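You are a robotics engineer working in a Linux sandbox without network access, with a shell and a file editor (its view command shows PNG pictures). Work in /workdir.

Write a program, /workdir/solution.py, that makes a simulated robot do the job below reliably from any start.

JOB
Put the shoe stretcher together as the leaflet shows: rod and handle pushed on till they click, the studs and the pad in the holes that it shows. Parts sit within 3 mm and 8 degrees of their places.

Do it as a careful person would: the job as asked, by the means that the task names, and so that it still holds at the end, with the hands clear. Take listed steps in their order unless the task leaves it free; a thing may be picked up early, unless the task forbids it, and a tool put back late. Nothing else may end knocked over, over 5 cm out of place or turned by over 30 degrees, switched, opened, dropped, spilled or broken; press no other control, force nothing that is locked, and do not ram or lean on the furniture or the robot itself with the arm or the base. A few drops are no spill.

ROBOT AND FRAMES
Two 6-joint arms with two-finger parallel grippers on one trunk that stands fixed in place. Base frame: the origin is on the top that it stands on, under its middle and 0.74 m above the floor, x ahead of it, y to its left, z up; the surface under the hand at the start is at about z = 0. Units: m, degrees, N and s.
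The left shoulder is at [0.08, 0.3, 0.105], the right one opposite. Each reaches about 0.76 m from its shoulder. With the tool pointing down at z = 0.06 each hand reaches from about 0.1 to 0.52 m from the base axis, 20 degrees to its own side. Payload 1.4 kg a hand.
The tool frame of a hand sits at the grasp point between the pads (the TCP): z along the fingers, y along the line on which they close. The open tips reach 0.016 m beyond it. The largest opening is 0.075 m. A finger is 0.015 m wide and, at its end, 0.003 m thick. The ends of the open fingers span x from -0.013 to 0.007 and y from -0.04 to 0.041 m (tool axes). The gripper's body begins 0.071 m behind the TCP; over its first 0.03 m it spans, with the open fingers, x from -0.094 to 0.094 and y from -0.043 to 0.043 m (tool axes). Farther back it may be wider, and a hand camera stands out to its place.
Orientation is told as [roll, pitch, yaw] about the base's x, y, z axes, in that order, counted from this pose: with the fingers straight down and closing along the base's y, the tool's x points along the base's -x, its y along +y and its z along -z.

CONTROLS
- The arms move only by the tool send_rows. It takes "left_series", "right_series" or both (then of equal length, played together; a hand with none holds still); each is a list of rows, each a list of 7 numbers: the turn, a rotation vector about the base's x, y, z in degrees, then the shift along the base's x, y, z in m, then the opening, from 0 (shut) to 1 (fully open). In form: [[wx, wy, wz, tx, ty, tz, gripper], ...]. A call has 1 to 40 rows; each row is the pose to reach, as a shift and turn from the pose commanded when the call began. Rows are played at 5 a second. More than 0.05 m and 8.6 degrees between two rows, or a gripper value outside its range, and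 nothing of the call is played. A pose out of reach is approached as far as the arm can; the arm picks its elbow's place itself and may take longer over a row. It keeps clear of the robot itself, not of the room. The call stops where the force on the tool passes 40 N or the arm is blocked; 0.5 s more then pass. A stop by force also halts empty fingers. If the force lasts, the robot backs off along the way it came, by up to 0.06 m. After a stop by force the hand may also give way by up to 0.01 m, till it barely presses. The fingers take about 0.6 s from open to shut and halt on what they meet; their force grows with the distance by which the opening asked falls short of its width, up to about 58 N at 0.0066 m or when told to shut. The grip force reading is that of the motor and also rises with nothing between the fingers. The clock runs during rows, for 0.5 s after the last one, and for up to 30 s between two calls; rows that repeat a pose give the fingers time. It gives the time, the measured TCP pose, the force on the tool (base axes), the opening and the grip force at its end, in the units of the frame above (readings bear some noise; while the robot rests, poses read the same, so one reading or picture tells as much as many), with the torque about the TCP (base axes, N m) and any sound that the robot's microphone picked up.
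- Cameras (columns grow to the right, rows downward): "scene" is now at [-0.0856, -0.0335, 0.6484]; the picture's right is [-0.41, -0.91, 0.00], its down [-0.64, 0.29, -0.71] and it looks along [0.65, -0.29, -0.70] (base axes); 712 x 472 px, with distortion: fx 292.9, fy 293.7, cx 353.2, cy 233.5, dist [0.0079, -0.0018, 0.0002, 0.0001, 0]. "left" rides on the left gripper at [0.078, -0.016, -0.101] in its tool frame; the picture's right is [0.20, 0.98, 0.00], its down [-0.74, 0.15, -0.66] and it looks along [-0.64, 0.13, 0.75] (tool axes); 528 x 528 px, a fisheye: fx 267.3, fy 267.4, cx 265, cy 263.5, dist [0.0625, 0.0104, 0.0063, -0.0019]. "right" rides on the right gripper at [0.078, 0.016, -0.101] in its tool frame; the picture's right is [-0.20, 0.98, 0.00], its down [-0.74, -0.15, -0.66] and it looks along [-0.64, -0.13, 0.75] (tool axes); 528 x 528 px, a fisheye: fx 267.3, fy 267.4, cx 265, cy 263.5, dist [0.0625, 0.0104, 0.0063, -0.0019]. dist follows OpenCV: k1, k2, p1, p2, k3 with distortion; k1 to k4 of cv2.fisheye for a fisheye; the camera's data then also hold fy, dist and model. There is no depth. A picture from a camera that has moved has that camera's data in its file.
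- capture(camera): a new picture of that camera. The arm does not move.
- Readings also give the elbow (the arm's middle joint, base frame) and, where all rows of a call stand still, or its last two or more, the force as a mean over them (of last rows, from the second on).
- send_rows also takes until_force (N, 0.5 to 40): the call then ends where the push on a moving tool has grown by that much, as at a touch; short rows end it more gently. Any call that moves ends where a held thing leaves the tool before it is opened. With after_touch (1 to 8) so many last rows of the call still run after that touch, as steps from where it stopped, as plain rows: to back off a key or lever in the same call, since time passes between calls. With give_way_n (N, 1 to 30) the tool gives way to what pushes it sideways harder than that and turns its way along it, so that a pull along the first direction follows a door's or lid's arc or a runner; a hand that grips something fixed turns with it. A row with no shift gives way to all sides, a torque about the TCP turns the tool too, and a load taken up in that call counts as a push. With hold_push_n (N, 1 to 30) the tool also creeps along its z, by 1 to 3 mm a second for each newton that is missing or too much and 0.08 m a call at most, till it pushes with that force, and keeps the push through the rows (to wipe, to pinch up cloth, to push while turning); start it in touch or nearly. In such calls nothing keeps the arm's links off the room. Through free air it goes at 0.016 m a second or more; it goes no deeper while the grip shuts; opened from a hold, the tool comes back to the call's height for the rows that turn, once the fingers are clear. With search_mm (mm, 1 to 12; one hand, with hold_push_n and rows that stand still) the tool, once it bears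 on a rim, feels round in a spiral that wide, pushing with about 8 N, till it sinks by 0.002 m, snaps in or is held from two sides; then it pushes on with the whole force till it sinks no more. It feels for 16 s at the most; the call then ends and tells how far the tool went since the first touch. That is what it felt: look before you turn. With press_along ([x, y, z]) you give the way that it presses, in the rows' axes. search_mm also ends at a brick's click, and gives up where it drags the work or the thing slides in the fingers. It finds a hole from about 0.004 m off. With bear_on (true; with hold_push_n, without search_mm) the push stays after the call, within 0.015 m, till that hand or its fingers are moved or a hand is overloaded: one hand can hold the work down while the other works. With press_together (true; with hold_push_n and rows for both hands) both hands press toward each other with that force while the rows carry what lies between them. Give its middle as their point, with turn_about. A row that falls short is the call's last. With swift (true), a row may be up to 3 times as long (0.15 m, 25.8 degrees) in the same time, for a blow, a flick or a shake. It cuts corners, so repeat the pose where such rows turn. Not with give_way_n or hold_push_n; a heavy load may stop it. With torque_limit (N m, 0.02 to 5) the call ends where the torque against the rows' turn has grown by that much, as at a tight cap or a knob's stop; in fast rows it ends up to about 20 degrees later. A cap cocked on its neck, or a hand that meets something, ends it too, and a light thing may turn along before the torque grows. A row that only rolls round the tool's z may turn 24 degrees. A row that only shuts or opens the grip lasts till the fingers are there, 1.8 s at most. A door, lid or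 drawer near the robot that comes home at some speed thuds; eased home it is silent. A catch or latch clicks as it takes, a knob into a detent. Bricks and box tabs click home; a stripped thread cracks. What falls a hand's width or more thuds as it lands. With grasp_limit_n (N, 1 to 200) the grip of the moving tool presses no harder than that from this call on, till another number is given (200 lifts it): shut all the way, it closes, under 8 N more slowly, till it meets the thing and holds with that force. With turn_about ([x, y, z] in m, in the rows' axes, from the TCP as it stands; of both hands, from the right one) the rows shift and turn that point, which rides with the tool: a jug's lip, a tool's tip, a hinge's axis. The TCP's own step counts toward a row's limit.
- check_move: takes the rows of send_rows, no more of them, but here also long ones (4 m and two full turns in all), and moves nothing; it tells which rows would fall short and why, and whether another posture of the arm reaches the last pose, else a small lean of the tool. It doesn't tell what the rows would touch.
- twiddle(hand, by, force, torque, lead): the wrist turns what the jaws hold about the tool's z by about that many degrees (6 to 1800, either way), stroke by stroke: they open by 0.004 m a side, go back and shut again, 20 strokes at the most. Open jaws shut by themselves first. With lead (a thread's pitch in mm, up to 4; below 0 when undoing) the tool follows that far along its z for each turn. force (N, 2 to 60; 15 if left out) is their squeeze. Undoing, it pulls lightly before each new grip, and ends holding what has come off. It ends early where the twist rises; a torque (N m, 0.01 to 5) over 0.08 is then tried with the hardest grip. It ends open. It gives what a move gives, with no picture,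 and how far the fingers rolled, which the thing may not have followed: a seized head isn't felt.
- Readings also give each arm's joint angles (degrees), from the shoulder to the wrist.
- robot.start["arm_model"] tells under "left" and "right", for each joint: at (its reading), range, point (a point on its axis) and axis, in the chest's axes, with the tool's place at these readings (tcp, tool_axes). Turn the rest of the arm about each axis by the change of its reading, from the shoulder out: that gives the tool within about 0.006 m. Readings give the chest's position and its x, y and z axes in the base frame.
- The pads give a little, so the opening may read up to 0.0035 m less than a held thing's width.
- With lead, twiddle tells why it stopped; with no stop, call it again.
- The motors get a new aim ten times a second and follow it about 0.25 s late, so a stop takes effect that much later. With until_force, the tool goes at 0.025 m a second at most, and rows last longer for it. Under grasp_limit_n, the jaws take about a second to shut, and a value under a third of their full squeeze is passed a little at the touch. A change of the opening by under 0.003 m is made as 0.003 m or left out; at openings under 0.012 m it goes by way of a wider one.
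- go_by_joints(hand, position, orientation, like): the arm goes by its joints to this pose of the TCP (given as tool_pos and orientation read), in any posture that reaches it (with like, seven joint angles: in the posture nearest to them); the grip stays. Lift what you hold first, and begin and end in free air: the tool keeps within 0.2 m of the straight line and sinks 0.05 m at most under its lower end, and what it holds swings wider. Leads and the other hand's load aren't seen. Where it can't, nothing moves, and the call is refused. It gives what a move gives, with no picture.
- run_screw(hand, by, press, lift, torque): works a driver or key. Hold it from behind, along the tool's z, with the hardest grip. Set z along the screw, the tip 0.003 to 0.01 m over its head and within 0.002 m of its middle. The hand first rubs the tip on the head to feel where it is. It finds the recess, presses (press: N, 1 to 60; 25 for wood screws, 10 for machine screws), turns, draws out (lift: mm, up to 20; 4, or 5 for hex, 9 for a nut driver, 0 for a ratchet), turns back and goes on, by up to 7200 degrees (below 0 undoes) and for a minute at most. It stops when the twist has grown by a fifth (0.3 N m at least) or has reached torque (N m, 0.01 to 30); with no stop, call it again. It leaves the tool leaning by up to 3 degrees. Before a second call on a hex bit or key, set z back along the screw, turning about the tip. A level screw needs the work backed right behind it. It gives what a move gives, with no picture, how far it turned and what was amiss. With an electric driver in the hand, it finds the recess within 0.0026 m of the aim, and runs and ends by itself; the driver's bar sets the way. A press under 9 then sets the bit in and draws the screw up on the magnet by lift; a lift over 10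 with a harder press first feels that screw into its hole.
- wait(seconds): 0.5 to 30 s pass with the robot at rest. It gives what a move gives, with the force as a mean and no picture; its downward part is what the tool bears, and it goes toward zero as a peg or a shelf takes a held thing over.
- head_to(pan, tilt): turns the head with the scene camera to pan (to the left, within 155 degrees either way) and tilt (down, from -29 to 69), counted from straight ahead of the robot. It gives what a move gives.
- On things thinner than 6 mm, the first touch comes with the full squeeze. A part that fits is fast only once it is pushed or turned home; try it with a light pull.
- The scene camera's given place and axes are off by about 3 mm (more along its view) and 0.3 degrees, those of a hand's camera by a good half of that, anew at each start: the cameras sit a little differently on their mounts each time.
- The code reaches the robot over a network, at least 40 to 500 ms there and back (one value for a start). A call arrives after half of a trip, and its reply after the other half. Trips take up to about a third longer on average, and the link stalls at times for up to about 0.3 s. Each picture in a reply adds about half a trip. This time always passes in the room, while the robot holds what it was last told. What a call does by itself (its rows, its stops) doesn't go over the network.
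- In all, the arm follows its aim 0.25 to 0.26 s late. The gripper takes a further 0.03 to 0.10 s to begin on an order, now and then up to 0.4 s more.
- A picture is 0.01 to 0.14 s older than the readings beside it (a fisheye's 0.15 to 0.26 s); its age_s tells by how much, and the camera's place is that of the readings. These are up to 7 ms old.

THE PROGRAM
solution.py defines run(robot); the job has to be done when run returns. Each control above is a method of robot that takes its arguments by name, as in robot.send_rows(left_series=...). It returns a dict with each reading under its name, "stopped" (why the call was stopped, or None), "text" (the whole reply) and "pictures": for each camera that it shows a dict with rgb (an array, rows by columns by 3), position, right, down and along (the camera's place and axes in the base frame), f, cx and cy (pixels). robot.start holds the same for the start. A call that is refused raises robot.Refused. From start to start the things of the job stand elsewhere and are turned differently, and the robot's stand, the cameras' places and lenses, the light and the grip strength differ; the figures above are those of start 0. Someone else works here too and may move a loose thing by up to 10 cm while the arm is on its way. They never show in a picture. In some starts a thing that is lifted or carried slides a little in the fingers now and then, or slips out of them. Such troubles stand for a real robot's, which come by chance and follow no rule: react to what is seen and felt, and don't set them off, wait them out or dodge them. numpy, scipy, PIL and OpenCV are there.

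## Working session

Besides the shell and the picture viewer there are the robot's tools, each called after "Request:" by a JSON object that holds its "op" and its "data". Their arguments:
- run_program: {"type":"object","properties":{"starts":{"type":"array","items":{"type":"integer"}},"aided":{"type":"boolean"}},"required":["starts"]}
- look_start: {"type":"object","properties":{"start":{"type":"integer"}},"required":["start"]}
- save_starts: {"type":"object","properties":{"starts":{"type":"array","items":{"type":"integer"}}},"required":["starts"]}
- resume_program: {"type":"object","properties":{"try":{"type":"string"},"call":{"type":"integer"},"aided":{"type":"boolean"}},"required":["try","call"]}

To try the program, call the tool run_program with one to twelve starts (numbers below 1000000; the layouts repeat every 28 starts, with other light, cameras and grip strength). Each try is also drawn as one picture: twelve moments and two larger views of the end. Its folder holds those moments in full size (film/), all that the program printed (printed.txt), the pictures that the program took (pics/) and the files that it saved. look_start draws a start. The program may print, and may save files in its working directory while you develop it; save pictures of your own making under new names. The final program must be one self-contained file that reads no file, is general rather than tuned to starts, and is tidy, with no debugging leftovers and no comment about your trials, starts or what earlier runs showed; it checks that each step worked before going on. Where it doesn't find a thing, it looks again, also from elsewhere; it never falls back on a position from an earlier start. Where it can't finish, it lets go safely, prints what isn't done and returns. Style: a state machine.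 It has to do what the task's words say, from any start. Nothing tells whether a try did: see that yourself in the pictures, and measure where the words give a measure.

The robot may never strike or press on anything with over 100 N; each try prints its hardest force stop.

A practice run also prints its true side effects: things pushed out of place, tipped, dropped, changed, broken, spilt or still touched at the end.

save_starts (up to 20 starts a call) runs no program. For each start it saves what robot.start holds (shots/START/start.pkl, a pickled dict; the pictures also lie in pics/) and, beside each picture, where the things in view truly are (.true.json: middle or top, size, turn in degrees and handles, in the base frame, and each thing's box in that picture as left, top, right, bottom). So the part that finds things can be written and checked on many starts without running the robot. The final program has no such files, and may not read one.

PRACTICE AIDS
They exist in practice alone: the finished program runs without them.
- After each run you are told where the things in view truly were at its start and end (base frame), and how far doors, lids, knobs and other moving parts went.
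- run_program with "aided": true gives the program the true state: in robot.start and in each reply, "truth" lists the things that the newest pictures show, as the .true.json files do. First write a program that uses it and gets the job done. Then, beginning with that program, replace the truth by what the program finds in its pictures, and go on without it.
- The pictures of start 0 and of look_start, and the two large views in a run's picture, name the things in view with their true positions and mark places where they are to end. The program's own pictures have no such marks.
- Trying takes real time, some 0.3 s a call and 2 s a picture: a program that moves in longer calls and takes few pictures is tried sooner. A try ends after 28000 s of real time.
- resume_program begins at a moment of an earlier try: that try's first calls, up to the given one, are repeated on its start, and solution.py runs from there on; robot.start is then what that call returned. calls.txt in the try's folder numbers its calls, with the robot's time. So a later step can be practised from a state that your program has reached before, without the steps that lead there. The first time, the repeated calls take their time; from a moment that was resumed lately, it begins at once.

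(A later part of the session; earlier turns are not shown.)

```bash
cd /workdir && cat src/e_plan.py src/b3_parts.py
```

```text
# ---------------------------------------------------------------- planning

HOVER = 0.06  # the hand comes straight along its fingers from this far off
LIFT = 0.025
SHORT = 4 * MM  # the fingers need room beside a stud until it is this near its seat
FORK_OPENING = 0.056
LEAST_GAP = 0.5 * MM
REGRIP_COST = 3.0
SQUEEZE = 24
HAND_CORNERS = box((0.09, -0.09), (-0.03, 0.03), (-0.07,))
STAGES = [(0.13, 0.03), (0.13, 0.1), (0.19, 0.02), (0.19, 0.07), (0.25, 0.05), (0.19, 0.115), (0.07, 0.11), (0.0, 0.11)]


def backed_off(tool, distance):
    return tool @ shift(0, 0, -distance)


def raised(tool, height):
    return shift(0, 0, height) @ tool


def awkwardness(world, side, tools):
    """The cost of tool poses: for a leaning hand, joints near their limits and a stretched elbow."""
    room = joint_room(world.rough_joints(side, tools))
    cost = (np.maximum(1 - room / (12 * DEG), 0) ** 2).sum(-1) + 2 * np.maximum(1 - room[..., 2] / (45 * DEG), 0)
    cost += (np.arccos(np.clip(-tools[..., 2, 2], -1, 1)) / (55 * DEG)) ** 2 + (tools[..., 2, 1] / 0.5) ** 2
    lowest = tools[..., 2, 3] + (tools[..., 2, :3] @ HAND_CORNERS.T).min(-1)
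    return np.where((room.min(-1) > JOINT_MARGIN) & (lowest > -0.01), cost, np.inf)


def tightness(obstacles, tools, opening, room=4 * MM):
    """The cost of the least gap that the hand leaves in any of the poses."""
    gap = room
    for tool in tools:
        gap = obstacles.gap(obstacles.world.joints_for(obstacles.side, tool), opening, gap)
        if gap < LEAST_GAP:
            return math.inf
    return 0.5 * (1 - gap / room)


def cheapest(costs, extra_cost):
    """The (cost, index) that is least once extra_cost(index), which is slow and never below 0, is added."""
    best = (math.inf, None)
    for index in np.argsort(costs):
        if costs[index] >= best[0]:
            break
        best = min(best, (costs[index] + extra_cost(index), index), key=lambda entry: entry[0])
    return best


def likeness(grip, other):
    """1 for grips from the same direction, fading to 0 for others."""
    return math.exp(-(np.linalg.norm(turn_between(grip.tool, other.tool)) / (20 * DEG)) ** 2)


def holding_force(toe, push):
    """What the fork exerts against a push: along its fingers, so that the mat's friction takes a share."""
    return 0.8 * push * toe[:3, 0] - max(10, 4 + 0.55 * push) * EZ


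def plan_fork(world, side):
    """The tool's pose in the toe block's frame at which the fingers stand like a fork before its nose."""
    toe, obstacles = world.pose("toe"), Obstacles(world, side, (OTHER[side], OTHER[side] + " arm"))
    options = list(itertools.product(np.arange(-65, 66, 5) * DEG, (0, 1)))
    forks = np.array([shift(-0.139, 0, TIP_HALF_WIDTH * math.sin(abs(pitch)) - 0.020) @ turn(pitch * EY) @ FINGERS_DOWN
                      @ turn(flip * math.pi * EZ) @ shift(0, 0, -TIP_LENGTH) for pitch, flip in options])
    tools = np.stack([toe @ forks, backed_off(toe @ forks, HOVER)], axis=1)
    costs = awkwardness(world, side, tools).max(1) + [((pitch + 45 * DEG) / (22 * DEG)) ** 2 + flip for pitch, flip in options]

    def extra_cost(index):
        q = world.joints_for(side, tools[index, 0])
        firm = bearable(q, lean_for(world, side, q, holding_force(toe, 30), carry(tools[index, 0], TIP_LENGTH * EZ)))
        return tightness(obstacles, tools[index], MAX_OPENING) + 3 * (not firm)

    index = cheapest(costs, extra_cost)[1]
    return None if index is None else forks[index]


def plan_view(world, side, point, shunned=()):
    """(cost, joint angles) for a good look at a point, from elsewhere than the `shunned` camera places."""
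    outward = heading(point - SHOULDER[side])
    options = list(itertools.product(np.arange(-60, 61, 20) * DEG, np.arange(0, 61, 15) * DEG, (0.12, 0.17, 0.24, 0.32)))
    tools = np.array([backed_off(shift(point) @ turn((outward + yaw) * EZ) @ turn(-pitch * EY) @ FINGERS_DOWN, distance)
                      for yaw, pitch, distance in options])
    eyes = (tools @ world.hand_camera(side))[:, :3, 3]
    costs = awkwardness(world, side, tools) + [0.3 * yaw ** 2 + 8 * distance for yaw, _, distance in options]
    for place in shunned:
        costs += 3 * (np.linalg.norm(eyes - place, axis=1) < 0.08)
    obstacles = Obstacles(world, side)
    blinds = [entry for entry in world.placed_solids() if entry[0] in ("leaflet", OTHER[side], OTHER[side] + " arm")]

    def extra_cost(index):
        free = obstacles.gap(world.joints_for(side, tools[index]), MAX_OPENING, 0.035) >= 0.035
        return 0 if free and not world.hidden(point[None], eyes[index], blinds)[0] else math.inf

    cost, index = cheapest(costs, extra_cost)
    return cost, None if index is None else world.joints_for(side, tools[index])


def room_to_draw(world):
    """How far the board can be slid along its length toward the robot."""
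    obstacles = Obstacles(world, "left", [*world.family("board"), "right", "right arm"])
    board = [(SHAPES["board"][1], raised(world.pose("board"), 4 * MM) @ shift(-way, 0, 0)) for way in np.arange(0, 0.1, 0.005)]
    return 0.005 * max(len(list(itertools.takewhile(lambda entry: obstacles.solids_gap([entry], 3 * MM) >= 3 * MM, board))) - 1, 0)


def squeezing_force(board, side, squeeze, push):
    return push * board[:3, 0] + squeeze * board[:3, 1] * (1 if side == "right" else -1)


def plan_squeeze(world, distance):
    """For each hand the pose, in the board's frame, at which its shut fingers touch the board's long edge."""
    board, ways = world.pose("board"), (0, distance / 2, distance)
    options = list(itertools.product(np.arange(-0.26, 0.1, 0.02), np.arange(-40, 41, 10) * DEG))
    poses = {side: np.array([shift(x, sign * (BOARD_WIDTH / 2 + 4 * MM), TIP_HALF_WIDTH * math.sin(abs(pitch)) - 0.0075)
                             @ turn(pitch * EY) @ FINGERS_DOWN @ shift(0, 0, -TIP_LENGTH) for x, pitch in options])
             for side, sign in zip(SIDES, (1, -1))}
    tools = {side: np.stack([board @ shift(way, 0, 0) @ poses[side] for way in ways], axis=1) for side in SIDES}
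    costs = sum(awkwardness(world, side, tools[side]).max(1) for side in SIDES) + [3 * abs(x) for x, _ in options]
    obstacles = {side: Obstacles(world, side, ["board", OTHER[side], OTHER[side] + " arm"]) for side in SIDES}

    def extra_cost(index):
        cost = 0
        for side in SIDES:
            ends = tools[side][index]
            cost += tightness(obstacles[side], [raised(tool, height) for tool in ends for height in (0.004, HOVER)], 0)
            for tool in ends:
                q, force = world.joints_for(side, tool), squeezing_force(board, side, SQUEEZE, 10 * np.sign(distance))
                cost += 2 * (not bearable(q, lean_for(world, side, q, force, carry(tool, TIP_LENGTH * EZ))))
        return cost

    index = cheapest(costs, extra_cost)[1]
    return None if index is None else {side: poses[side][index] for side in SIDES}


class Leg:
    """One carry of a part: the hand, the grip, the twin that is gripped, and where the part goes.

    goal: its pose on the mat in the board's frame or, if it `mounts`, its twin at the seat.
    fork: where the other hand has to stand meanwhile, or None.
    """

    def __init__(self, side, grip, twin, goal, mounts, fork):
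        self.side, self.grip, self.twin, self.goal, self.mounts, self.fork = side, grip, twin, goal, mounts, fork


class Table:
    """The costs of holding a part in each of some poses, by each hand and grip.

    They begin as lower bounds; the slow check for room is made only where it matters.
    """

    def __init__(self, world, poses, holds, sweep, extra_cost):
        self.poses, self.holds, self.sweep, self.extra_cost = np.array(poses), holds, sweep, extra_cost
        grips = np.array([grip.tool for _, grip in holds])
        self.costs = np.full((len(poses), len(holds)), np.inf)
        self.checked = np.zeros(self.costs.shape, bool)
        for side in SIDES:
            own = np.array([hand == side for hand, _ in holds])
            for row, pose in zip(self.costs, self.poses):
                row[own] = np.max([awkwardness(world, side, tools) for tools in sweep(pose @ grips[own])], axis=0)

    def check(self, place, hold):
        """Makes a cost exact; tells whether it was so already."""
        if self.checked[place, hold]:
            return True
        side, grip = self.holds[hold]
        self.costs[place, hold] += self.extra_cost(side, grip, self.sweep(self.poses[place] @ grip.tool))
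        self.checked[place, hold] = True
        return False


class Planner:
    """Finds the cheapest way of a part to its seat, with stops on the mat to take it anew if need be.

    held: the (side, grip) that has the part already. failed: the (side, grip) that are to be avoided.
    """

    def __init__(self, world, name, engaged=False, held=None, failed=()):
        self.world, self.name, self.part = world, name, PARTS[name]
        self.forks = {side: plan_fork(world, OTHER[side]) if self.part.on_rod else None for side in SIDES}
        self.obstacles = {side: Obstacles(world, side, (name, OTHER[side], OTHER[side] + " arm"), self.holder_solids(side))
                          for side in SIDES}
        self.seat = world.pose("toe") @ self.part.seat
        self.holds = list(itertools.product(SIDES, self.part.grips)) + [held] * (held is not None)
        self.efforts = np.array([grip.cost + sum(likeness(grip, other) for hand, other in failed if hand == side)
                                 for side, grip in self.holds])
        self.mount = Table(world, [self.seat @ twin for twin in self.part.twins], self.holds, self.mount_sweep, self.mount_cost)
        self.mount.costs[:, [not grip.mounts or (self.part.on_rod and self.forks[side] is None)
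                             for side, grip in self.holds]] = np.inf
        self.pick = self.mount if engaged else self.top_table([world.pose(name) @ twin for twin in self.part.twins])
        if held:
            self.pick.costs[:], self.pick.checked[:] = np.inf, True
            self.pick.costs[0, -1] = 0
        self.stage = None

    def holder_solids(self, side):
        if self.forks[side] is None:
            return []
        tool = self.world.pose("toe") @ self.forks[side]
        chain = self.world.true_chain(OTHER[side], self.world.joints_for(OTHER[side], tool))
        return [(solid, tool @ pose) for solid, pose in hand_solids(OTHER[side], FORK_OPENING)] + arm_solids(chain)

    def top_table(self, poses):
        return Table(self.world, poses, self.holds, lambda tool: [tool, raised(tool, LIFT), backed_off(tool, HOVER)],
                     lambda side, grip, tools: tightness(self.obstacles[side], tools, grip.opening(0.016)))

    def mount_sweep(self, tool):
        axis = self.seat[:3, 0]
        return [shift(axis * SHORT * (not self.part.on_rod)) @ tool, shift(axis * (self.part.entry + 0.012)) @ tool,
                backed_off(tool, 0.04)]

    def mount_cost(self, side, grip, tools):
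        q = self.world.joints_for(side, tools[0])
        lean = lean_for(self.world, side, q, -self.seat[:3, 0], self.seat[:3, 3])
        share = next((share for share in (1, 0.9, 0.8, 0.7) if bearable(q, share * self.part.push * lean)), -math.inf)
        return 8 * (1 - share) + (tightness(self.obstacles[side], tools, grip.opening(0.008)) if share > 0 else 0)

    def stages(self, rests):
        """The Table of the poses on the mat in which the part has room."""
        poses = [self.world.pose("board") @ shift(*place, 0) @ turn(yaw * DEG * EZ) @ rest
                 for place in STAGES for yaw in range(0, 360, 15) for rest in rests]
        gaps = [self.obstacles["left"].solids_gap(part_solids(self.name, raised(pose, 7 * MM)), 6 * MM) for pose in poses]
        return self.top_table([pose for pose, gap in zip(poses, gaps) if gap >= 6 * MM])

    def chain(self, stops):
        """The cheapest way with so many stops, by the present costs: (cost, [(table, place, hold), ...])."""
        onward = [self.mount.costs.min(0) + self.efforts]
        for _ in range(stops):
            resting = (self.stage.costs + onward[-1]).min(1, keepdims=True) + REGRIP_COST
            onward.append((self.stage.costs + resting).min(0) + self.efforts)
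        totals = self.pick.costs + onward.pop()
        place, hold = np.unravel_index(totals.argmin(), totals.shape)
        entries = [(self.pick, place, hold)]
        while onward:
            leaving = self.stage.costs + onward.pop()
            place = (self.stage.costs[:, hold] + leaving.min(1)).argmin()
            entries += [(self.stage, place, hold), (self.stage, place, leaving[place].argmin())]
            hold = entries[-1][2]
        return totals.min(), entries + [(self.mount, self.mount.costs[:, hold].argmin(), hold)]

    def first_leg(self):
        """The first Leg of the cheapest way, or None."""
        self.cost, self.entries = math.inf, None
        for stops in range(1 if self.pick is self.mount else 4):
            if self.cost < (stops + 0.5) * REGRIP_COST:
                break
            if stops == 1:
                self.stage = self.stages(self.part.rests[:1 if is_usual(self.name, self.world.pose(self.name)) else None])
            while True:
                cost, entries = self.chain(stops)
                if cost >= self.cost:
                    break
                if all([table.check(place, hold) for table, place, hold in entries]):
                    self.cost, self.entries = cost, entries
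        if self.entries is None:
            return None
        (_, twin, hold), (table, place, _) = self.entries[:2]
        mounts = table is self.mount
        goal = self.part.twins[place] if mounts else inverse(self.world.pose("board")) @ table.poses[place]
        side, grip = self.holds[hold]
        return Leg(side, grip, self.part.twins[twin], goal, mounts, self.forks[side] if mounts else None)

    def last_leg(self):
        """The Leg that sets a held part down on the mat with the side up that is up now, or None."""
        table = self.stages([lying(self.name, shift(-self.world.pose(self.name)[:3, 3]) @ self.world.pose(self.name))])
        while np.isfinite(table.costs[:, -1].min()):
            place = table.costs[:, -1].argmin()
            if table.check(place, -1):
                return Leg(*self.holds[-1], np.eye(4), inverse(self.world.pose("board")) @ table.poses[place], False, None)
        return None


# ---------------------------------------------------------------- how the parts are held and where they belong

TIP_LENGTH, TIP_HALF_WIDTH = 15.35 * MM, 6 * MM


class Grip:
    """A way to hold a part: the tool's pose in the part's frame and the point midway between the pads.

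    mounts: the part can be put on with it. excess: how much wider the part is for a hand that comes askew.
    """

    def __init__(self, cost, tool, point, width, mounts, excess=0.0):
        self.cost, self.tool, self.point, self.width, self.mounts, self.excess = cost, tool, point, width, mounts, excess

    def opening(self, play):
        return min(self.width + self.excess + play, MAX_OPENING)


def pinches(cost, point, width, depths, pitches, base=FINGERS_DOWN, mounts=True, pitch_cost=0.0, excess=0):
    """Grips that close along the y of `base` on a point (mm), with the fingertips a depth (mm) past it.

    The hand is pitched about that line, with its camera on either side; the mouth's side is better.
    """
    point = np.array(point) * MM
    return [Grip(cost + 1.2 * flip + 0.5 * rank + pitch_cost * pitch ** 2,
                 shift(point) @ base @ turn(pitch * EY) @ turn(flip * math.pi * EZ) @ shift(0, 0, depth * MM - TIP_LENGTH),
                 point, width * MM, mounts, excess * MM)
            for pitch in np.array(pitches) * DEG for flip in (0, 1) for rank, depth in enumerate(depths)]


def spins(degrees):
    return [turn(angle * DEG * EX) for angle in range(0, 360, degrees)]


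def lying(name, attitude, key=0):
    """A thing in an attitude with its lowest point at height 0 and its solid number `key` over the origin."""
    lowest = min(carry(attitude, solid.corners)[:, 2].min() for solid in SHAPES[name] if solid.opaque)
    return shift(*-carry(attitude, SHAPES[name][key].centre)[:2], -lowest) @ attitude


class Part:
    """All that is known of a part beforehand.

    seat: its pose at home in the toe block's frame. entry: how far (mm) it is engaged there.
    twins: turns that leave it looking the same. rests: how it may lie on a level top, the usual way
    first. push: the force that seats it, or the most that is tried if it clicks. above: how much
    higher (mm) it is lined up, to keep it off the mat.
    """

    def __init__(self, name, seat, entry, grips, twins, rests, push, clicks=False, above=0, key=0):
        self.seat, self.entry, self.grips, self.twins = seat, entry * MM, grips, twins
        self.rests, self.key = [lying(name, attitude, key) for attitude in rests], key
        self.push, self.clicks, self.above = push, clicks, above * MM
        self.on_rod = abs(seat[0, 0]) > 0.5


def button(name, hole, width, head, slope):
    base = inverse(UP) @ FINGERS_DOWN
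    grips = pinches(0, (head, 0, 0), width, [1.7], range(-60, 61, 10), base, pitch_cost=4)
    grips += pinches(1, (head, 0, 0), width, [1.7], range(70, 291, 20), base, mounts=False)
    return Part(name, shift(np.array(HOLES[hole]) * MM + 1.2 * MM * EZ) @ UP, 12, grips, spins(15),
                [turn(-slope * DEG * EY), turn(90 * DEG * EY)], 15)


def heel_grips():
    around, above = range(-180, 180, 10), range(-70, 71, 5)
    grips = [grip for cost, x in ((0, 20), (0.2, 10), (0.2, 30)) for grip in pinches(cost, (x, 0, 2), 52, [4], around)]
    grips += pinches(0.3, (20, 0, 13), 52, [4], above)
    grips += pinches(0.5, (27.2, 0, 11), 54.5, [4], sorted({*around, *above}), turn(90 * DEG * EZ) @ FINGERS_DOWN, False)
    for yaw in (-20, 20, 70, 110):
        grips += pinches(3, (24, 0, 12), 52, [4], above, turn(yaw * DEG * EZ) @ FINGERS_DOWN, False, excess=9)
    return grips


PARTS = {
    "rod": Part("rod", shift(-0.0206, 0, 0), 20.6,
                [grip for cost, x in ((0, 80), (0.3, 65), (0.6, 50), (1.5, 100))
                 for grip in pinches(cost, (x, 0, 0), 8, [6, 2.5], range(-50, 51, 10))],
                spins(15), [turn(1.86 * DEG * EY)], 34, clicks=True, key=1),
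    "spacer": Part("spacer", shift(0.0059, 0, 0), 116.5, pinches(0, (19.75, 0, 0), 23.6, [5], range(-60, 61, 10)),
                   spins(15), [np.eye(4), UP], 6),
    "heel": Part("heel", shift(0.0459, 0, 0), 76.5, heel_grips(), spins(360),
                 spins(90) + [UP], 8, above=4),
    "handle": Part("handle", shift(0.1005, 0, 0), 22,
                   pinches(0, (25.75, 0, 0), 53.6, [6, 3], range(-60, 61, 5)),
                   spins(180), [np.eye(4)], 34, clicks=True),
    "stud1": button("stud1", 0, 16, 3.7, 24), "stud2": button("stud2", 3, 16, 3.7, 24),
    "stud3": button("stud3", 4, 16, 3.7, 24), "pad": button("pad", 6, 27.4, 4.2, 41),
}
```

```bash
cd /workdir && cat src/e2_eyes.py src/c2_search.py dev/hooks.py dev/S.sh dev/L.sh dev/build.py
```

```text
# ---------------------------------------------------------------- looking

REACHES = (40, 24, 14, 8, 4, 2.5, 2.5)
SLID = spread([0, 0, 1], [1, 1, 0])  # a thing on a level top may shift and turn a little
PUSHED = spread([0, 0, 8], [10, 10, 0])
SLIPPED = spread([3, 8, 3], [4, 0.5, 4])  # in the fingers
LYING = spread([0.7, 0.7, 6], [3, 3, 0.3])
LEAFLET_TURNS = np.arange(-14, 15, 2) * DEG
LEAFLET_PLACES = box(np.arange(-0.1, 0.101, 0.008), np.arange(0.266, 0.37, 0.005), (-MAT_HEIGHT,))


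class Eyes:
    """Takes pictures and keeps the world model true to them. lost: things that are not where they were."""

    def __init__(self, rig):
        self.rig, self.world = rig, rig.world
        self.lost = set()
        self.picture, self.matches = None, {}
        self.leaflet_scores = -np.add.outer((LEAFLET_TURNS / (4 * DEG)) ** 2,
                                            (((LEAFLET_PLACES - [0, 0.29, 0]) / [0.03, 0.015, 1]) ** 2).sum(1))

    def fit(self, fresh=(), start=None):
        """Fits all known things. A load is fitted only while `fresh`: it shows the same in every picture."""
        world, camera = self.world, self.picture.camera
        names = [body.name for body in world.known() if body.name != "leaflet"]
        passive = [member for name in self.lost if world.is_known(name) for member in world.family(name)]
        if camera in SIDES:
            passive += [name for name in world.load(camera) if name not in fresh]
            names += [camera] * (not world.load(camera) and not self.rig.lean[camera].any())
        return world.fit(self.picture, names, REACHES, passive, start)

    def total(self, matches, name):
        return sum((matches[member] for member in self.world.family(name)), Match())

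    def scenery(self, matches):
        """How well a picture is matched at all: by the board alone, or with the things on it."""
        return max(matches["board"], self.total(matches, "board"), key=lambda match: (match.confirms(), match.share))

    def look(self, camera, fresh=()):
        """Corrects the model by a new picture; tells whether the picture could be matched."""
        world = self.world
        self.picture = self.rig.capture(camera)
        prior = world.snapshot()
        self.matches = self.fit(fresh)
        if self.scenery(self.matches).share < 0.75:
            self.try_other_starts(prior, fresh)
        if not self.scenery(self.matches).confirms():
            world.restore(prior)
            self.matches = {name: Match() for name in self.matches}
            return False
        for name in ("toe", "rack", *PARTS):
            if world.is_known(name) and world.bodies[name].parent != "toe":
                prior = self.follow(name, prior, fresh)
        return True

    def try_other_starts(self, prior, fresh):
        """A camera's place may be too far off for the search for edges to take hold at once."""
        world = self.world
        best = world.snapshot()
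        for _ in range(10):
            world.restore(prior)
            start = self.rig.dice.multivariate_normal(np.zeros(len(world.cov)), world.cov, check_valid="ignore")
            matches = self.fit(fresh, start)
            if sum(matches.values(), Match()).agreed > sum(self.matches.values(), Match()).agreed:
                self.matches, best = matches, world.snapshot()
                if self.scenery(matches).share > 0.85:
                    break
        world.restore(best)

    def follow(self, name, prior, fresh):
        """Tries whether a thing that matches badly has moved a little, else counts it lost. Gives the prior to go on with."""
        world, match = self.world, self.total(self.matches, name)
        held = world.root(name) in SIDES
        if name not in self.lost and match.telling >= 15 and match.share < (0.9 if held else 0.7):
            best = world.snapshot()
            world.restore(prior)
            world.loosen(name, SLIPPED if held else PUSHED)
            loosened = world.snapshot()
            matches = self.fit((*fresh, name))
            trial = self.total(matches, name)
            if trial.confirms() and trial.agreed > 1.15 * match.agreed + 5:
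                self.matches, match, prior = matches, trial, loosened
            else:
                world.restore(best)
        if name != "rack" and match.refutes(45 if name == "toe" else 15):
            self.lost.add(name)
        elif match.confirms() and match.share > 0.8:
            self.lost.discard(name)
        return prior

    def locate_leaflet(self):
        """Puts the leaflet where, beside the board, it fits this picture and the earlier ones best."""
        world, board = self.world, self.world.pose("board")
        attitudes = [turn((heading(board[:3, 0]) + angle) * EZ) for angle in LEAFLET_TURNS]
        places, free = carry(board, LEAFLET_PLACES), open_view(world, self.picture, ["leaflet"])
        self.leaflet_scores += score_poses(world, self.picture, free, "leaflet", attitudes, places, 0.006)
        row, column = np.unravel_index(self.leaflet_scores.argmax(), self.leaflet_scores.shape)
        world.place("leaflet", None, shift(places[column]) @ attitudes[row], spread(0, 0))

    def patches(self, name, count=3):
        """The places where the last picture may show a thing, likeliest first."""
        free = open_view(self.world, self.picture, (name, *self.lost))
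        return likely_places(self.world, self.picture, free, SHAPES[name][PARTS[name].key if name in PARTS else 0], count)

    def search(self, name):
        """Searches the last picture for a thing that lies on a level top; tells whether it was found for sure."""
        world, solid = self.world, SHAPES[name][0]
        rests = PARTS[name].rests if name in PARTS else [lying(name, np.eye(4))]
        free = open_view(world, self.picture, (name, *self.lost))
        turns = np.arange(0, 2 * math.pi, np.clip(solid.thickness / solid.radius / 4, 3 * DEG, 15 * DEG))
        attitudes, poses = [turn(angle * EZ) @ rest for rest in rests for angle in turns], []
        for _, place in self.patches(name):
            places, best = grid(place, 0.012 + 0.6 * solid.thickness, 0.002 + solid.thickness / 50), []
            scores = score_poses(world, self.picture, free, name, attitudes, places, 0.003)
            for row in np.argsort(-scores.max(1)):
                pose = shift(places[scores[row].argmax()]) @ attitudes[row]
                if len(best) < (4 if poses else 10) and all(unlike(name, pose, other) for other in best):
                    best.append(pose)
            poses += best
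        guesses = [("board", inverse(world.pose("board")) @ pose, LYING if name in PARTS else 2 * SLID,
                    1 if is_usual(name, pose) else 0.7) for pose in poses]
        guesses += [("toe", pose, spread(3, 1.5), 1) for pose in part_way_on(name)]
        prior, trials = world.snapshot(), []
        for parent, local, leeway, weight in guesses:
            world.place(name, parent, local, leeway)
            match = sum(world.fit(self.picture, world.family(name), REACHES[2:]).values(), Match())
            score = (2 * match.agreed - match.telling) * weight
            trials.append((score, match, world.pose(name), world.snapshot()))
            world.restore(prior)
        if not trials:
            return False
        score, match, pose, state = max(trials, key=lambda trial: trial[0])
        rivals = [trial[0] for trial in trials if unlike(name, pose, trial[2])]
        if not match.confirms() or match.share < 0.7 or score < 1.15 * max(rivals, default=0):
            return False
        world.restore(state)
        self.lost.discard(name)
        return True


def part_way_on(name):
    """The poses, in the toe block's frame, of a part that is on its way to its seat."""
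    part = PARTS.get(name)
    return [part.seat @ shift(left, 0, 0) for left in np.arange(0, part.entry, 7 * MM)] if part else []


def is_usual(name, pose):
    """Whether a thing has the side up that it usually has."""
    return name not in PARTS or (pose @ inverse(PARTS[name].rests[0]))[2, 2] > 0.9


def unlike(name, pose, other):
    """Whether two poses of a thing differ by more than a fit can make up for."""
    key = SHAPES[name][0].centre
    if np.linalg.norm(carry(pose, key) - carry(other, key)) > 0.012:
        return True
    if name == "spacer":
        return abs(pose[:3, 0] @ other[:3, 0]) < math.cos(25 * DEG)
    askew = angle_between(pose[:3, 0], other[:3, 0]) > 25 * DEG
    return askew or (name == "heel" and angle_between(pose[:3, 2], other[:3, 2]) > 25 * DEG)


# ---------------------------------------------------------------- searching a picture

def grid(centre, radius, step):
    """Level places within a radius of a centre."""
    line = np.arange(-math.floor(radius / step), math.floor(radius / step) + 1) * step
    offsets = box(line, line, (0,))
    return centre + offsets[np.linalg.norm(offsets, axis=1) <= radius]


def open_view(world, picture, names):
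    """1 where the picture may show the named things, 0 where the robot or another known thing is."""
    result = np.ones(picture.raw.shape[:2], np.uint8)
    to_camera = inverse(world.camera_pose(picture))
    for owner, solid, pose in world.placed_solids(picture.camera):
        if owner not in (*names, "board", "rack") and solid.opaque:
            points = carry(to_camera @ pose, solid.outline(inverse(to_camera @ pose)[:3, 3], 0.01)[0])
            points = points[points[:, 2] > 0.2 * np.linalg.norm(points, axis=1)]
            if len(points) > 2:
                cv2.fillConvexPoly(result, cv2.convexHull(np.round(picture.pixels(points)).astype(np.int32)), 0)
    pixels = np.stack(np.meshgrid(*map(np.arange, picture.size)), -1)
    return (result * picture.shows(pixels, border=0)).astype(np.float32)


def score_poses(world, picture, free, name, attitudes, places, blur):
    """Tries a thing in each attitude (rows) at each place (columns).

    The score is the length of outline, in pixels, that has the thing's colour inside and not outside.
    `blur` (m) is how far from the outline the colours are looked at.
    """
    camera = world.camera_pose(picture)
    to_camera, middle = inverse(camera), places.mean(0)
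    colours = {solid.colour for solid in SHAPES[name]} - {None, "hole"}
    masks = {colour: (picture.mask(colour) - 0.5) * free for colour in colours}
    result = np.zeros((len(attitudes), len(places)))
    for attitude, scores in zip(attitudes, result):
        own = [(name, *entry) for entry in part_solids(name, shift(middle) @ attitude)]
        for _, solid, pose in own:
            if solid.colour in masks and solid.samples:
                spacing = max(solid.radius / 6, 1.5 * MM) / np.linalg.norm(middle - camera[:3, 3])
                points, normals = solid.outline(carry(inverse(pose), camera[:3, 3]), spacing)
                points, normals = carry(pose, points), normals @ pose[:3, :3].T
                shown = ~world.hidden(points, camera[:3, 3], own, name, solid)
                for side in (-1, 1) if shown.any() else ():
                    probes = (points + side * min(blur, solid.thickness / 2) * normals)[shown]
                    pixels = picture.pixels(carry(to_camera, probes + (places - middle)[:, None]))
                    values = sample(masks[solid.colour], pixels) * picture.shows(pixels, border=0)
                    scores -= side * spacing * picture.focal[0] * values.sum(1)
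    return result


def find_board(world, picture):
    """The board's rough pose, from a view of the top from above: the greenest area is the mat."""
    step = 0.006
    xs, ys = np.arange(-0.2, 1.0, step), np.arange(-0.9, 0.9, step)
    places = box(xs, ys, (MAT_HEIGHT,)).reshape(len(xs), len(ys), 3)
    pixels = picture.pixels(carry(inverse(world.camera_pose(picture)), places))
    free = sample(open_view(world, picture, ()), pixels) > 0.9
    colours = sample(cv2.medianBlur(picture.raw, 5), pixels)
    green = np.log((colours[..., 1] + 4) / (colours[..., 0] + 4))
    greenest = free & (green >= np.percentile(green[free], 97.5))
    picture.balance(np.median(colours[greenest], axis=0))
    mat = ((sample(picture.mask("mat"), pixels) - 0.5) * free).astype(np.float32)
    offsets = box(*[np.arange(-60, 61) * step] * 2, (0,)).reshape(121, 121, 3)
    best = (0, None)
    for yaw in np.arange(0, 360, 3) * DEG:
        u, v, _ = np.moveaxis(offsets @ turn(yaw * EZ)[:3, :3], -1, 0)
        template = 2.0 * ((abs(u) < 0.29) & (v > -0.03) & (v < 0.157)) - ((abs(u) < 0.32) & (abs(v) < 0.18))
        template -= 2.0 * (np.hypot((u + 0.144) / 0.076, (v - 0.04) / 0.039) < 1)
        scores = cv2.filter2D(mat, -1, template.astype(np.float32), borderType=cv2.BORDER_CONSTANT) * step ** 2
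        if scores.max() > best[0]:
            best = (scores.max(), shift(places.reshape(-1, 3)[scores.argmax()]) @ turn(yaw * EZ))
    return best[1] if best[0] > 0.04 else None


def floor_under(world, point):
    """The point straight below on the rack, the mat or the table."""
    for name, solid in (("rack", SHAPES["rack"][0]), ("board", SHAPES["board"][1])):
        if (np.abs(carry(inverse(world.pose(name)), point)) <= solid.corners.max(0))[:2].all():
            return np.array([*point[:2], MAT_HEIGHT + RACK_HEIGHT * (name == "rack")])
    return point * [1, 1, 0]


def likely_places(world, picture, free, solid, count):
    """(strength, place) of the patches on and round the board that look most like a solid's colour and size."""
    step, size = 0.003, np.ptp(solid.corners, axis=0).prod() ** (1 / 3)
    us, vs = np.arange(-0.45, 0.45, step), np.arange(-0.33, 0.3, step)
    places = carry(world.pose("board"), box(us, vs, (size / 2,))).reshape(len(us), len(vs), 3)
    pixels = picture.pixels(carry(inverse(world.camera_pose(picture)), places))
    seen = sample(free, pixels) * picture.shows(pixels)
    colour = sample(picture.mask(solid.colour), pixels) * seen

    def mean(spread):
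        values, weights = (cv2.GaussianBlur(image, (0, 0), spread / step) for image in (colour, seen))
        return values / np.maximum(weights, 0.5)

    contrast = mean(size / 3) - mean(size)
    peaks = (contrast >= cv2.dilate(contrast, np.ones((int(2 * size / step),) * 2))) & (contrast > 0.08)
    order = np.argsort(-contrast[peaks])[:count]
    return [(strength, floor_under(world, place)) for strength, place in zip(contrast[peaks][order], places[peaks][order])]
# ---- dev hooks
import pickle, time, os, sys, traceback
np.set_printoptions(suppress=True, linewidth=200, precision=1)
DEV = dict(n=0, calls=0, truth=[], save=True, t0=time.time(), stop=None)
CONF = {}
if os.path.exists('/workdir/dev/CONF.py'): exec(open('/workdir/dev/CONF.py').read())
TRUE_NAME = dict(toe='toe block', heel='heel block', rod='stretcher rod', spacer='spacer', handle='handle', pad='instep pad', stud1='stud', stud2='stud', stud3='stud', rack='rack')
CENTRE = dict(toe=(-.076, 0, -.002), heel=(.0273, 0, -.001), rod=(.0715, 0, 0), spacer=(.02, 0, 0), handle=(.0165, 0, 0), pad=(-.0005, 0, 0), stud1=(-.001, 0, 0), stud2=(-.001, 0, 0), stud3=(-.001, 0, 0), rack=(0, 0, .012))
def true_thing(w, name):
    c = carry(w.pose(name), CENTRE[name])
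    t = [x for x in DEV['truth'] if TRUE_NAME[name] in x['name']]
    return c, (min(t, key=lambda x: np.linalg.norm(np.array(x['centre']) - c)) if t else None)
def truth_err(w, name):
    if not w.is_known(name): return ''
    c, t = true_thing(w, name)
    if t is None: return ''
    return 'err%s' % ((c - t['centre']) @ w.pose('toe')[:3, :3] * 1e3)
def overlay(w, pic, k=2):
    im = cv2.resize(np.ascontiguousarray(pic.raw[..., ::-1].astype(np.uint8)), None, fx=k, fy=k, interpolation=cv2.INTER_CUBIC)
    cam = w.camera_pose(pic)
    for o in w.outlines(pic, [b.name for b in w.known()] + ['left', 'right']):
        off, sure = w.measure(pic, o, np.zeros((len(o.points), len(w.cov))), 2.5)
        for p, a, s in zip(pic.pixels(carry(inverse(cam), o.points)), off, sure):
            cv2.circle(im, tuple(int(round(v * k + (k - 1) / 2)) for v in p), 1 if k > 1 else 0, (0, 255, 0) if s > 0 and abs(a) < 1 else (0, 255, 255) if s > 0 else (255, 128, 0) if s < 0 else (0, 0, 255), -1)
    return im[::-1, ::-1] if pic.fisheye else im
class Spy:
    def __init__(s, robot):
        s.r = robot; s.start = robot.start; s.Refused = robot.Refused
        DEV['truth'] = robot.start.get('truth', [])
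    def __getattr__(s, name):
        def f(**k):
            DEV['calls'] += 1
            r = getattr(s.r, name)(**k)
            if r.get('truth'): DEV['truth'] = r['truth']
            if name != 'capture':
                DEV['reply'] = r
                odd = [l for l in r['text'].splitlines() if not l.startswith(('stops so far', 'clock', 'left_', 'right_', 'chest', 'head', 'truth', 'left joints allow', 'right joints allow'))]
                if odd: print('   [%d] %s !! %s' % (DEV['calls'], name, ' | '.join(odd)[:300]))
            else: DEV['last_capture'] = r
            return r
        return f
def dump_look(eyes, before, tag=''):
    w = eyes.world; job = DEV['job']
    DEV['n'] += 1
    extra = ''
    if job.name in PARTS and w.is_known(job.name):
        name = job.name
        extra = '| %s %s toe %s' % (name, truth_err(w, name), truth_err(w, 'toe'))
        if job.leg is not None and np.linalg.norm(job.off_seat(name)[1:]) < .03 and job.off_seat(name)[0] < PARTS[name].entry + .04:
            rel = inverse(job.seat_pose(name)) @ w.pose(name)
            extra += ' off%s tilt%s toe@%s %.1f bias%s' % (rel[:3, 3] / MM, rel[1:3, 0] / DEG, w.relative('toe', 'board')[:2, 3] / MM, heading(w.relative('toe', 'board')[:3, 0]) / DEG, job.rig.bias[job.leg.side] / DEG)
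        elif job.leg is not None and w.root(name) is None:
            extra += ' miss%s' % (carry(inverse(w.pose(name) @ job.leg.grip.tool), w.pose(job.leg.side)[:3, 3]) / MM)
    print(' '.join((' '.join(['%s%d [%d] %s' % (tag, DEV['n'], DEV['calls'], eyes.picture.camera[0]), ' '.join('%s %.2f/%d' % (n, v.share, v.telling) for n, v in eyes.matches.items() if v.telling > 9 and (v.share < .75 or n == job.name)), 'LOST%s' % sorted(eyes.lost) if eyes.lost else '', extra])).split()).join(['  ', '']).replace('[ ', '['))
    if DEV['save']:
        cv2.imwrite('o%03d.jpg' % DEV['n'], overlay(w, eyes.picture), [1, 85])
        pickle.dump(dict(before=before, after=w.snapshot(), joints=dict(w.joints), mount=w.mount, camera=eyes.picture.camera, reply=DEV['last_capture'], lost=set(eyes.lost), name=job.name), open('p%03d.pkl' % DEV['n'], 'wb'))
def state_before(w):
    return pickle.dumps((w.snapshot(), dict(w.joints), dict(w.opening), dict(w.colours)))
_look = Eyes.look
def look(self, camera, *a, **k):
    before = state_before(self.world)
    r = _look(self, camera, *a, **k)
    dump_look(self, before, 'look ' if r else 'BADlook ')
    return r
Eyes.look = look
_search = Eyes.search
def search(self, name):
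    before = state_before(self.world)
    r = _search(self, name)
    dump_look(self, before, 'search %s %s %s ' % (name, r, truth_err(self.world, name)))
    return r
Eyes.search = search
_locate = Eyes.locate_leaflet
def locate(self):
    _locate(self)
    t = [x for x in DEV['truth'] if 'leaflet' in x['name']]; P = self.world.pose('leaflet')
    if t: print('   leaflet off', (P[:2, 3] - t[0]['centre'][:2]) @ P[:2, :2] / MM, '%.0f' % ((heading(P[:3, 0]) / DEG - t[0]['yaw'] + 180) % 360 - 180))
Eyes.locate_leaflet = locate
_follow = Eyes.follow
def follow(self, name, prior, *a):
    old = self.world.bodies[name].local
    r = _follow(self, name, prior, *a)
    if r is not prior: print('   followed', name, step_between(old, self.world.bodies[name].local) / ([DEG] * 3 + [MM] * 3))
    return r
Eyes.follow = follow
_exert = Rig.exert
def exert(self, leans, aims=()):
    w = self.world; t0 = {s: w.pose(s) for s in leans}
    _exert(self, leans, aims)
    R = DEV['job'].seat_pose(DEV['job'].name)[:3, :3] if not aims and DEV['job'].name in PARTS else w.pose('board')[:3, :3]
    if aims: print('   tips z', *[carry(w.pose(s), TIP_LENGTH * EZ)[2].round(4) for s in SIDES], end='')
    print('   exert', *[x for s in leans for x in (s[0], '%.0fdeg' % (np.abs(leans[s]).max() / DEG), (w.pose(s)[:3, 3] - t0[s][:3, 3]) @ R / MM, 'F', np.array(DEV['reply'][s + '_ft_force']) @ R)])
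Rig.exert = exert
_first = Planner.first_leg
def first_leg(self):
    leg = _first(self); w = self.world
    print('   plan cost %.1f' % self.cost)
    for tb, pl, h in self.entries or []:
        side, g = self.holds[h]; rel = inverse(w.pose('board')) @ tb.poses[pl]; tool = tb.poses[pl] @ g.tool
        print('     ', side, 'c %.1f g %.1f' % (tb.costs[pl, h], g.cost), g.point / MM, 'tilt %.0f' % (math.acos(-tool[2, 2]) / DEG), 'q', np.round(w.joints_for(side, tool) / DEG).astype(int), 'at', rel[:2, 3] / MM, 'yaw %.0f' % (heading(rel[:3, 0]) / DEG))
    return leg
Planner.first_leg = first_leg
_step = Job.step
def step(self, state):
    DEV['job'] = self
    checkpoint(self, state)
    print('%s %s [call %d, %.0f s, clock %.0f]' % (state.name, self.name, DEV['calls'], time.time() - DEV['t0'], DEV.get('reply', {}).get('clock', 0)), flush=True)
    if time.time() - DEV['t0'] > CONF.get('seconds', 2400) or sum(self.setbacks.values()) > CONF.get('setbacks', 4) or self.misses > CONF.get('misses', 6) or CONF.get('stop', lambda j, s: 0)(self, state):
        print('DEV STOP'); return State.DONE
    n = sum(self.setbacks.values())
    r = _step(self, state)
    if sum(self.setbacks.values()) > n: print('  TROUBLE', self.problem)
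    if state in (State.DRAW_BOARD, State.RETURN_BOARD): print('   drawn %.0f' % (self.drawn / MM), [(x['centre'], x['yaw']) for x in DEV['truth'] if 'board' in x['name']], self.world.pose('board')[:2, 3] / MM)
    if state is State.INSPECT: print('   final', {n: self.off_seat(n).round(4).tolist() for n in PARTS})
    if state is State.TAKE and self.leg: print('   closed %.1f for %.1f' % (self.world.opening[self.leg.side] / MM, self.leg.grip.width / MM))
    return r
Job.step = step
def checkpoint(job, st):
    w = job.world
    own = {k: v for k, v in job.__dict__.items() if k not in ('rig', 'world', 'eyes', 'leg', 'failed')}
    leg = job.leg and dict(job.leg.__dict__, grip=job.leg.grip.__dict__)
    state = dict(snap=w.snapshot(), world={k: v for k, v in w.__dict__.items() if k not in ('bodies', 'errors', 'cov')}, rig={k: v for k, v in job.rig.__dict__.items() if k not in ('robot', 'world')},
                 job=own, leg=leg, lost=job.eyes.lost, calls=DEV['calls'], n=DEV['n'], state=st.name)
    pickle.dump(state, open('ck%03d_%s.pkl' % (DEV['calls'], st.name), 'wb'))
def restored(robot, path):
    state = pickle.load(open(path, 'rb'))
    first = pickle.load(open('/workdir/shots/0/start.pkl', 'rb'))
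    spy = Spy(robot); spy.start = first
    job = Job(spy); w = job.world
    w.restore(state['snap']); w.__dict__.update(state['world'])
    job.rig.__dict__.update(state['rig'])
    if 'command' not in state['rig']: job.rig.command = {s: job.rig.aim[s] + job.rig.lean[s] for s in SIDES}
    job.__dict__.update(state['job']); job.eyes.lost = state['lost']
    if state['leg']:
        job.leg = Leg.__new__(Leg); job.leg.__dict__.update(state['leg'])
        job.leg.grip = Grip.__new__(Grip); job.leg.grip.__dict__.update(state['leg']['grip'])
    DEV.update(calls=state['calls'], n=state['n'], job=job)
    return job, State[state['state']]
def run(robot):
    if os.path.exists('/workdir/dev/RESUME') and robot.start.get('clock', 1) > 0:
        job, state = restored(robot, open('/workdir/dev/RESUME').read().strip())
    else:
        job, state = Job(Spy(robot)), State.SURVEY
    if 'main' in CONF: return CONF['main'](job, state)
    while state is not State.DONE:
        state = job.step(state)
#!/bin/bash
# S.sh run: troubles and outcome of each start
for d in $(printf "/workdir/runs/%03d_start*" $1); do echo "== $(basename $d)"; grep -nE 'TROUBLE|!!|followed|BADlook|search|Not done|put together|DEV STOP|Error|Traceback' $d/printed.txt | grep -v 'heard: snap$' | sed -e 's/ bias\[.*//' -e 's/toe err\[[^]]*\]//' -e 's/ toe@.*//' | cut -c1-${2:-130} | head -${3:-14}; grep -E '^[A-Z_]+ ' $d/printed.txt | awk '$1=="ENGAGE"{e[$2]++} $1=="PUT_DOWN"{p[$2]++} {last=$0} END{for(k in e) if(e[k]>1) printf "%s engages %d; ",k,e[k]; for(k in p) printf "%s staged %d; ",k,p[k]; print last}'; done
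#!/bin/bash
# L.sh run start [from to]: short log
f=$(printf "/workdir/runs/%03d_start%s/printed.txt" $1 $2)
sed -e 's/ bias\[.*//' -e 's/toe err\[[^]]*\]//' -e 's/ toe@.*//' $f | cut -c1-170 | sed -n "${3:-1},${4:-\$}p"
import sys,glob
ORDER=['a_geometry','b_shapes','b2_parts','b3_parts','c_vision','c2_search','d_motion','e_plan','e2_eyes','f_job']
text=''.join(open('/workdir/src/%s.py'%f).read() for f in ORDER)
for extra in sys.argv[1:]:
    text+='\n\n'+open('/workdir/dev/'+extra+'.py').read()
open('/workdir/solution.py','w').write(text)
compile(text,'solution.py','exec')
print(len(text.splitlines()),'lines')
```

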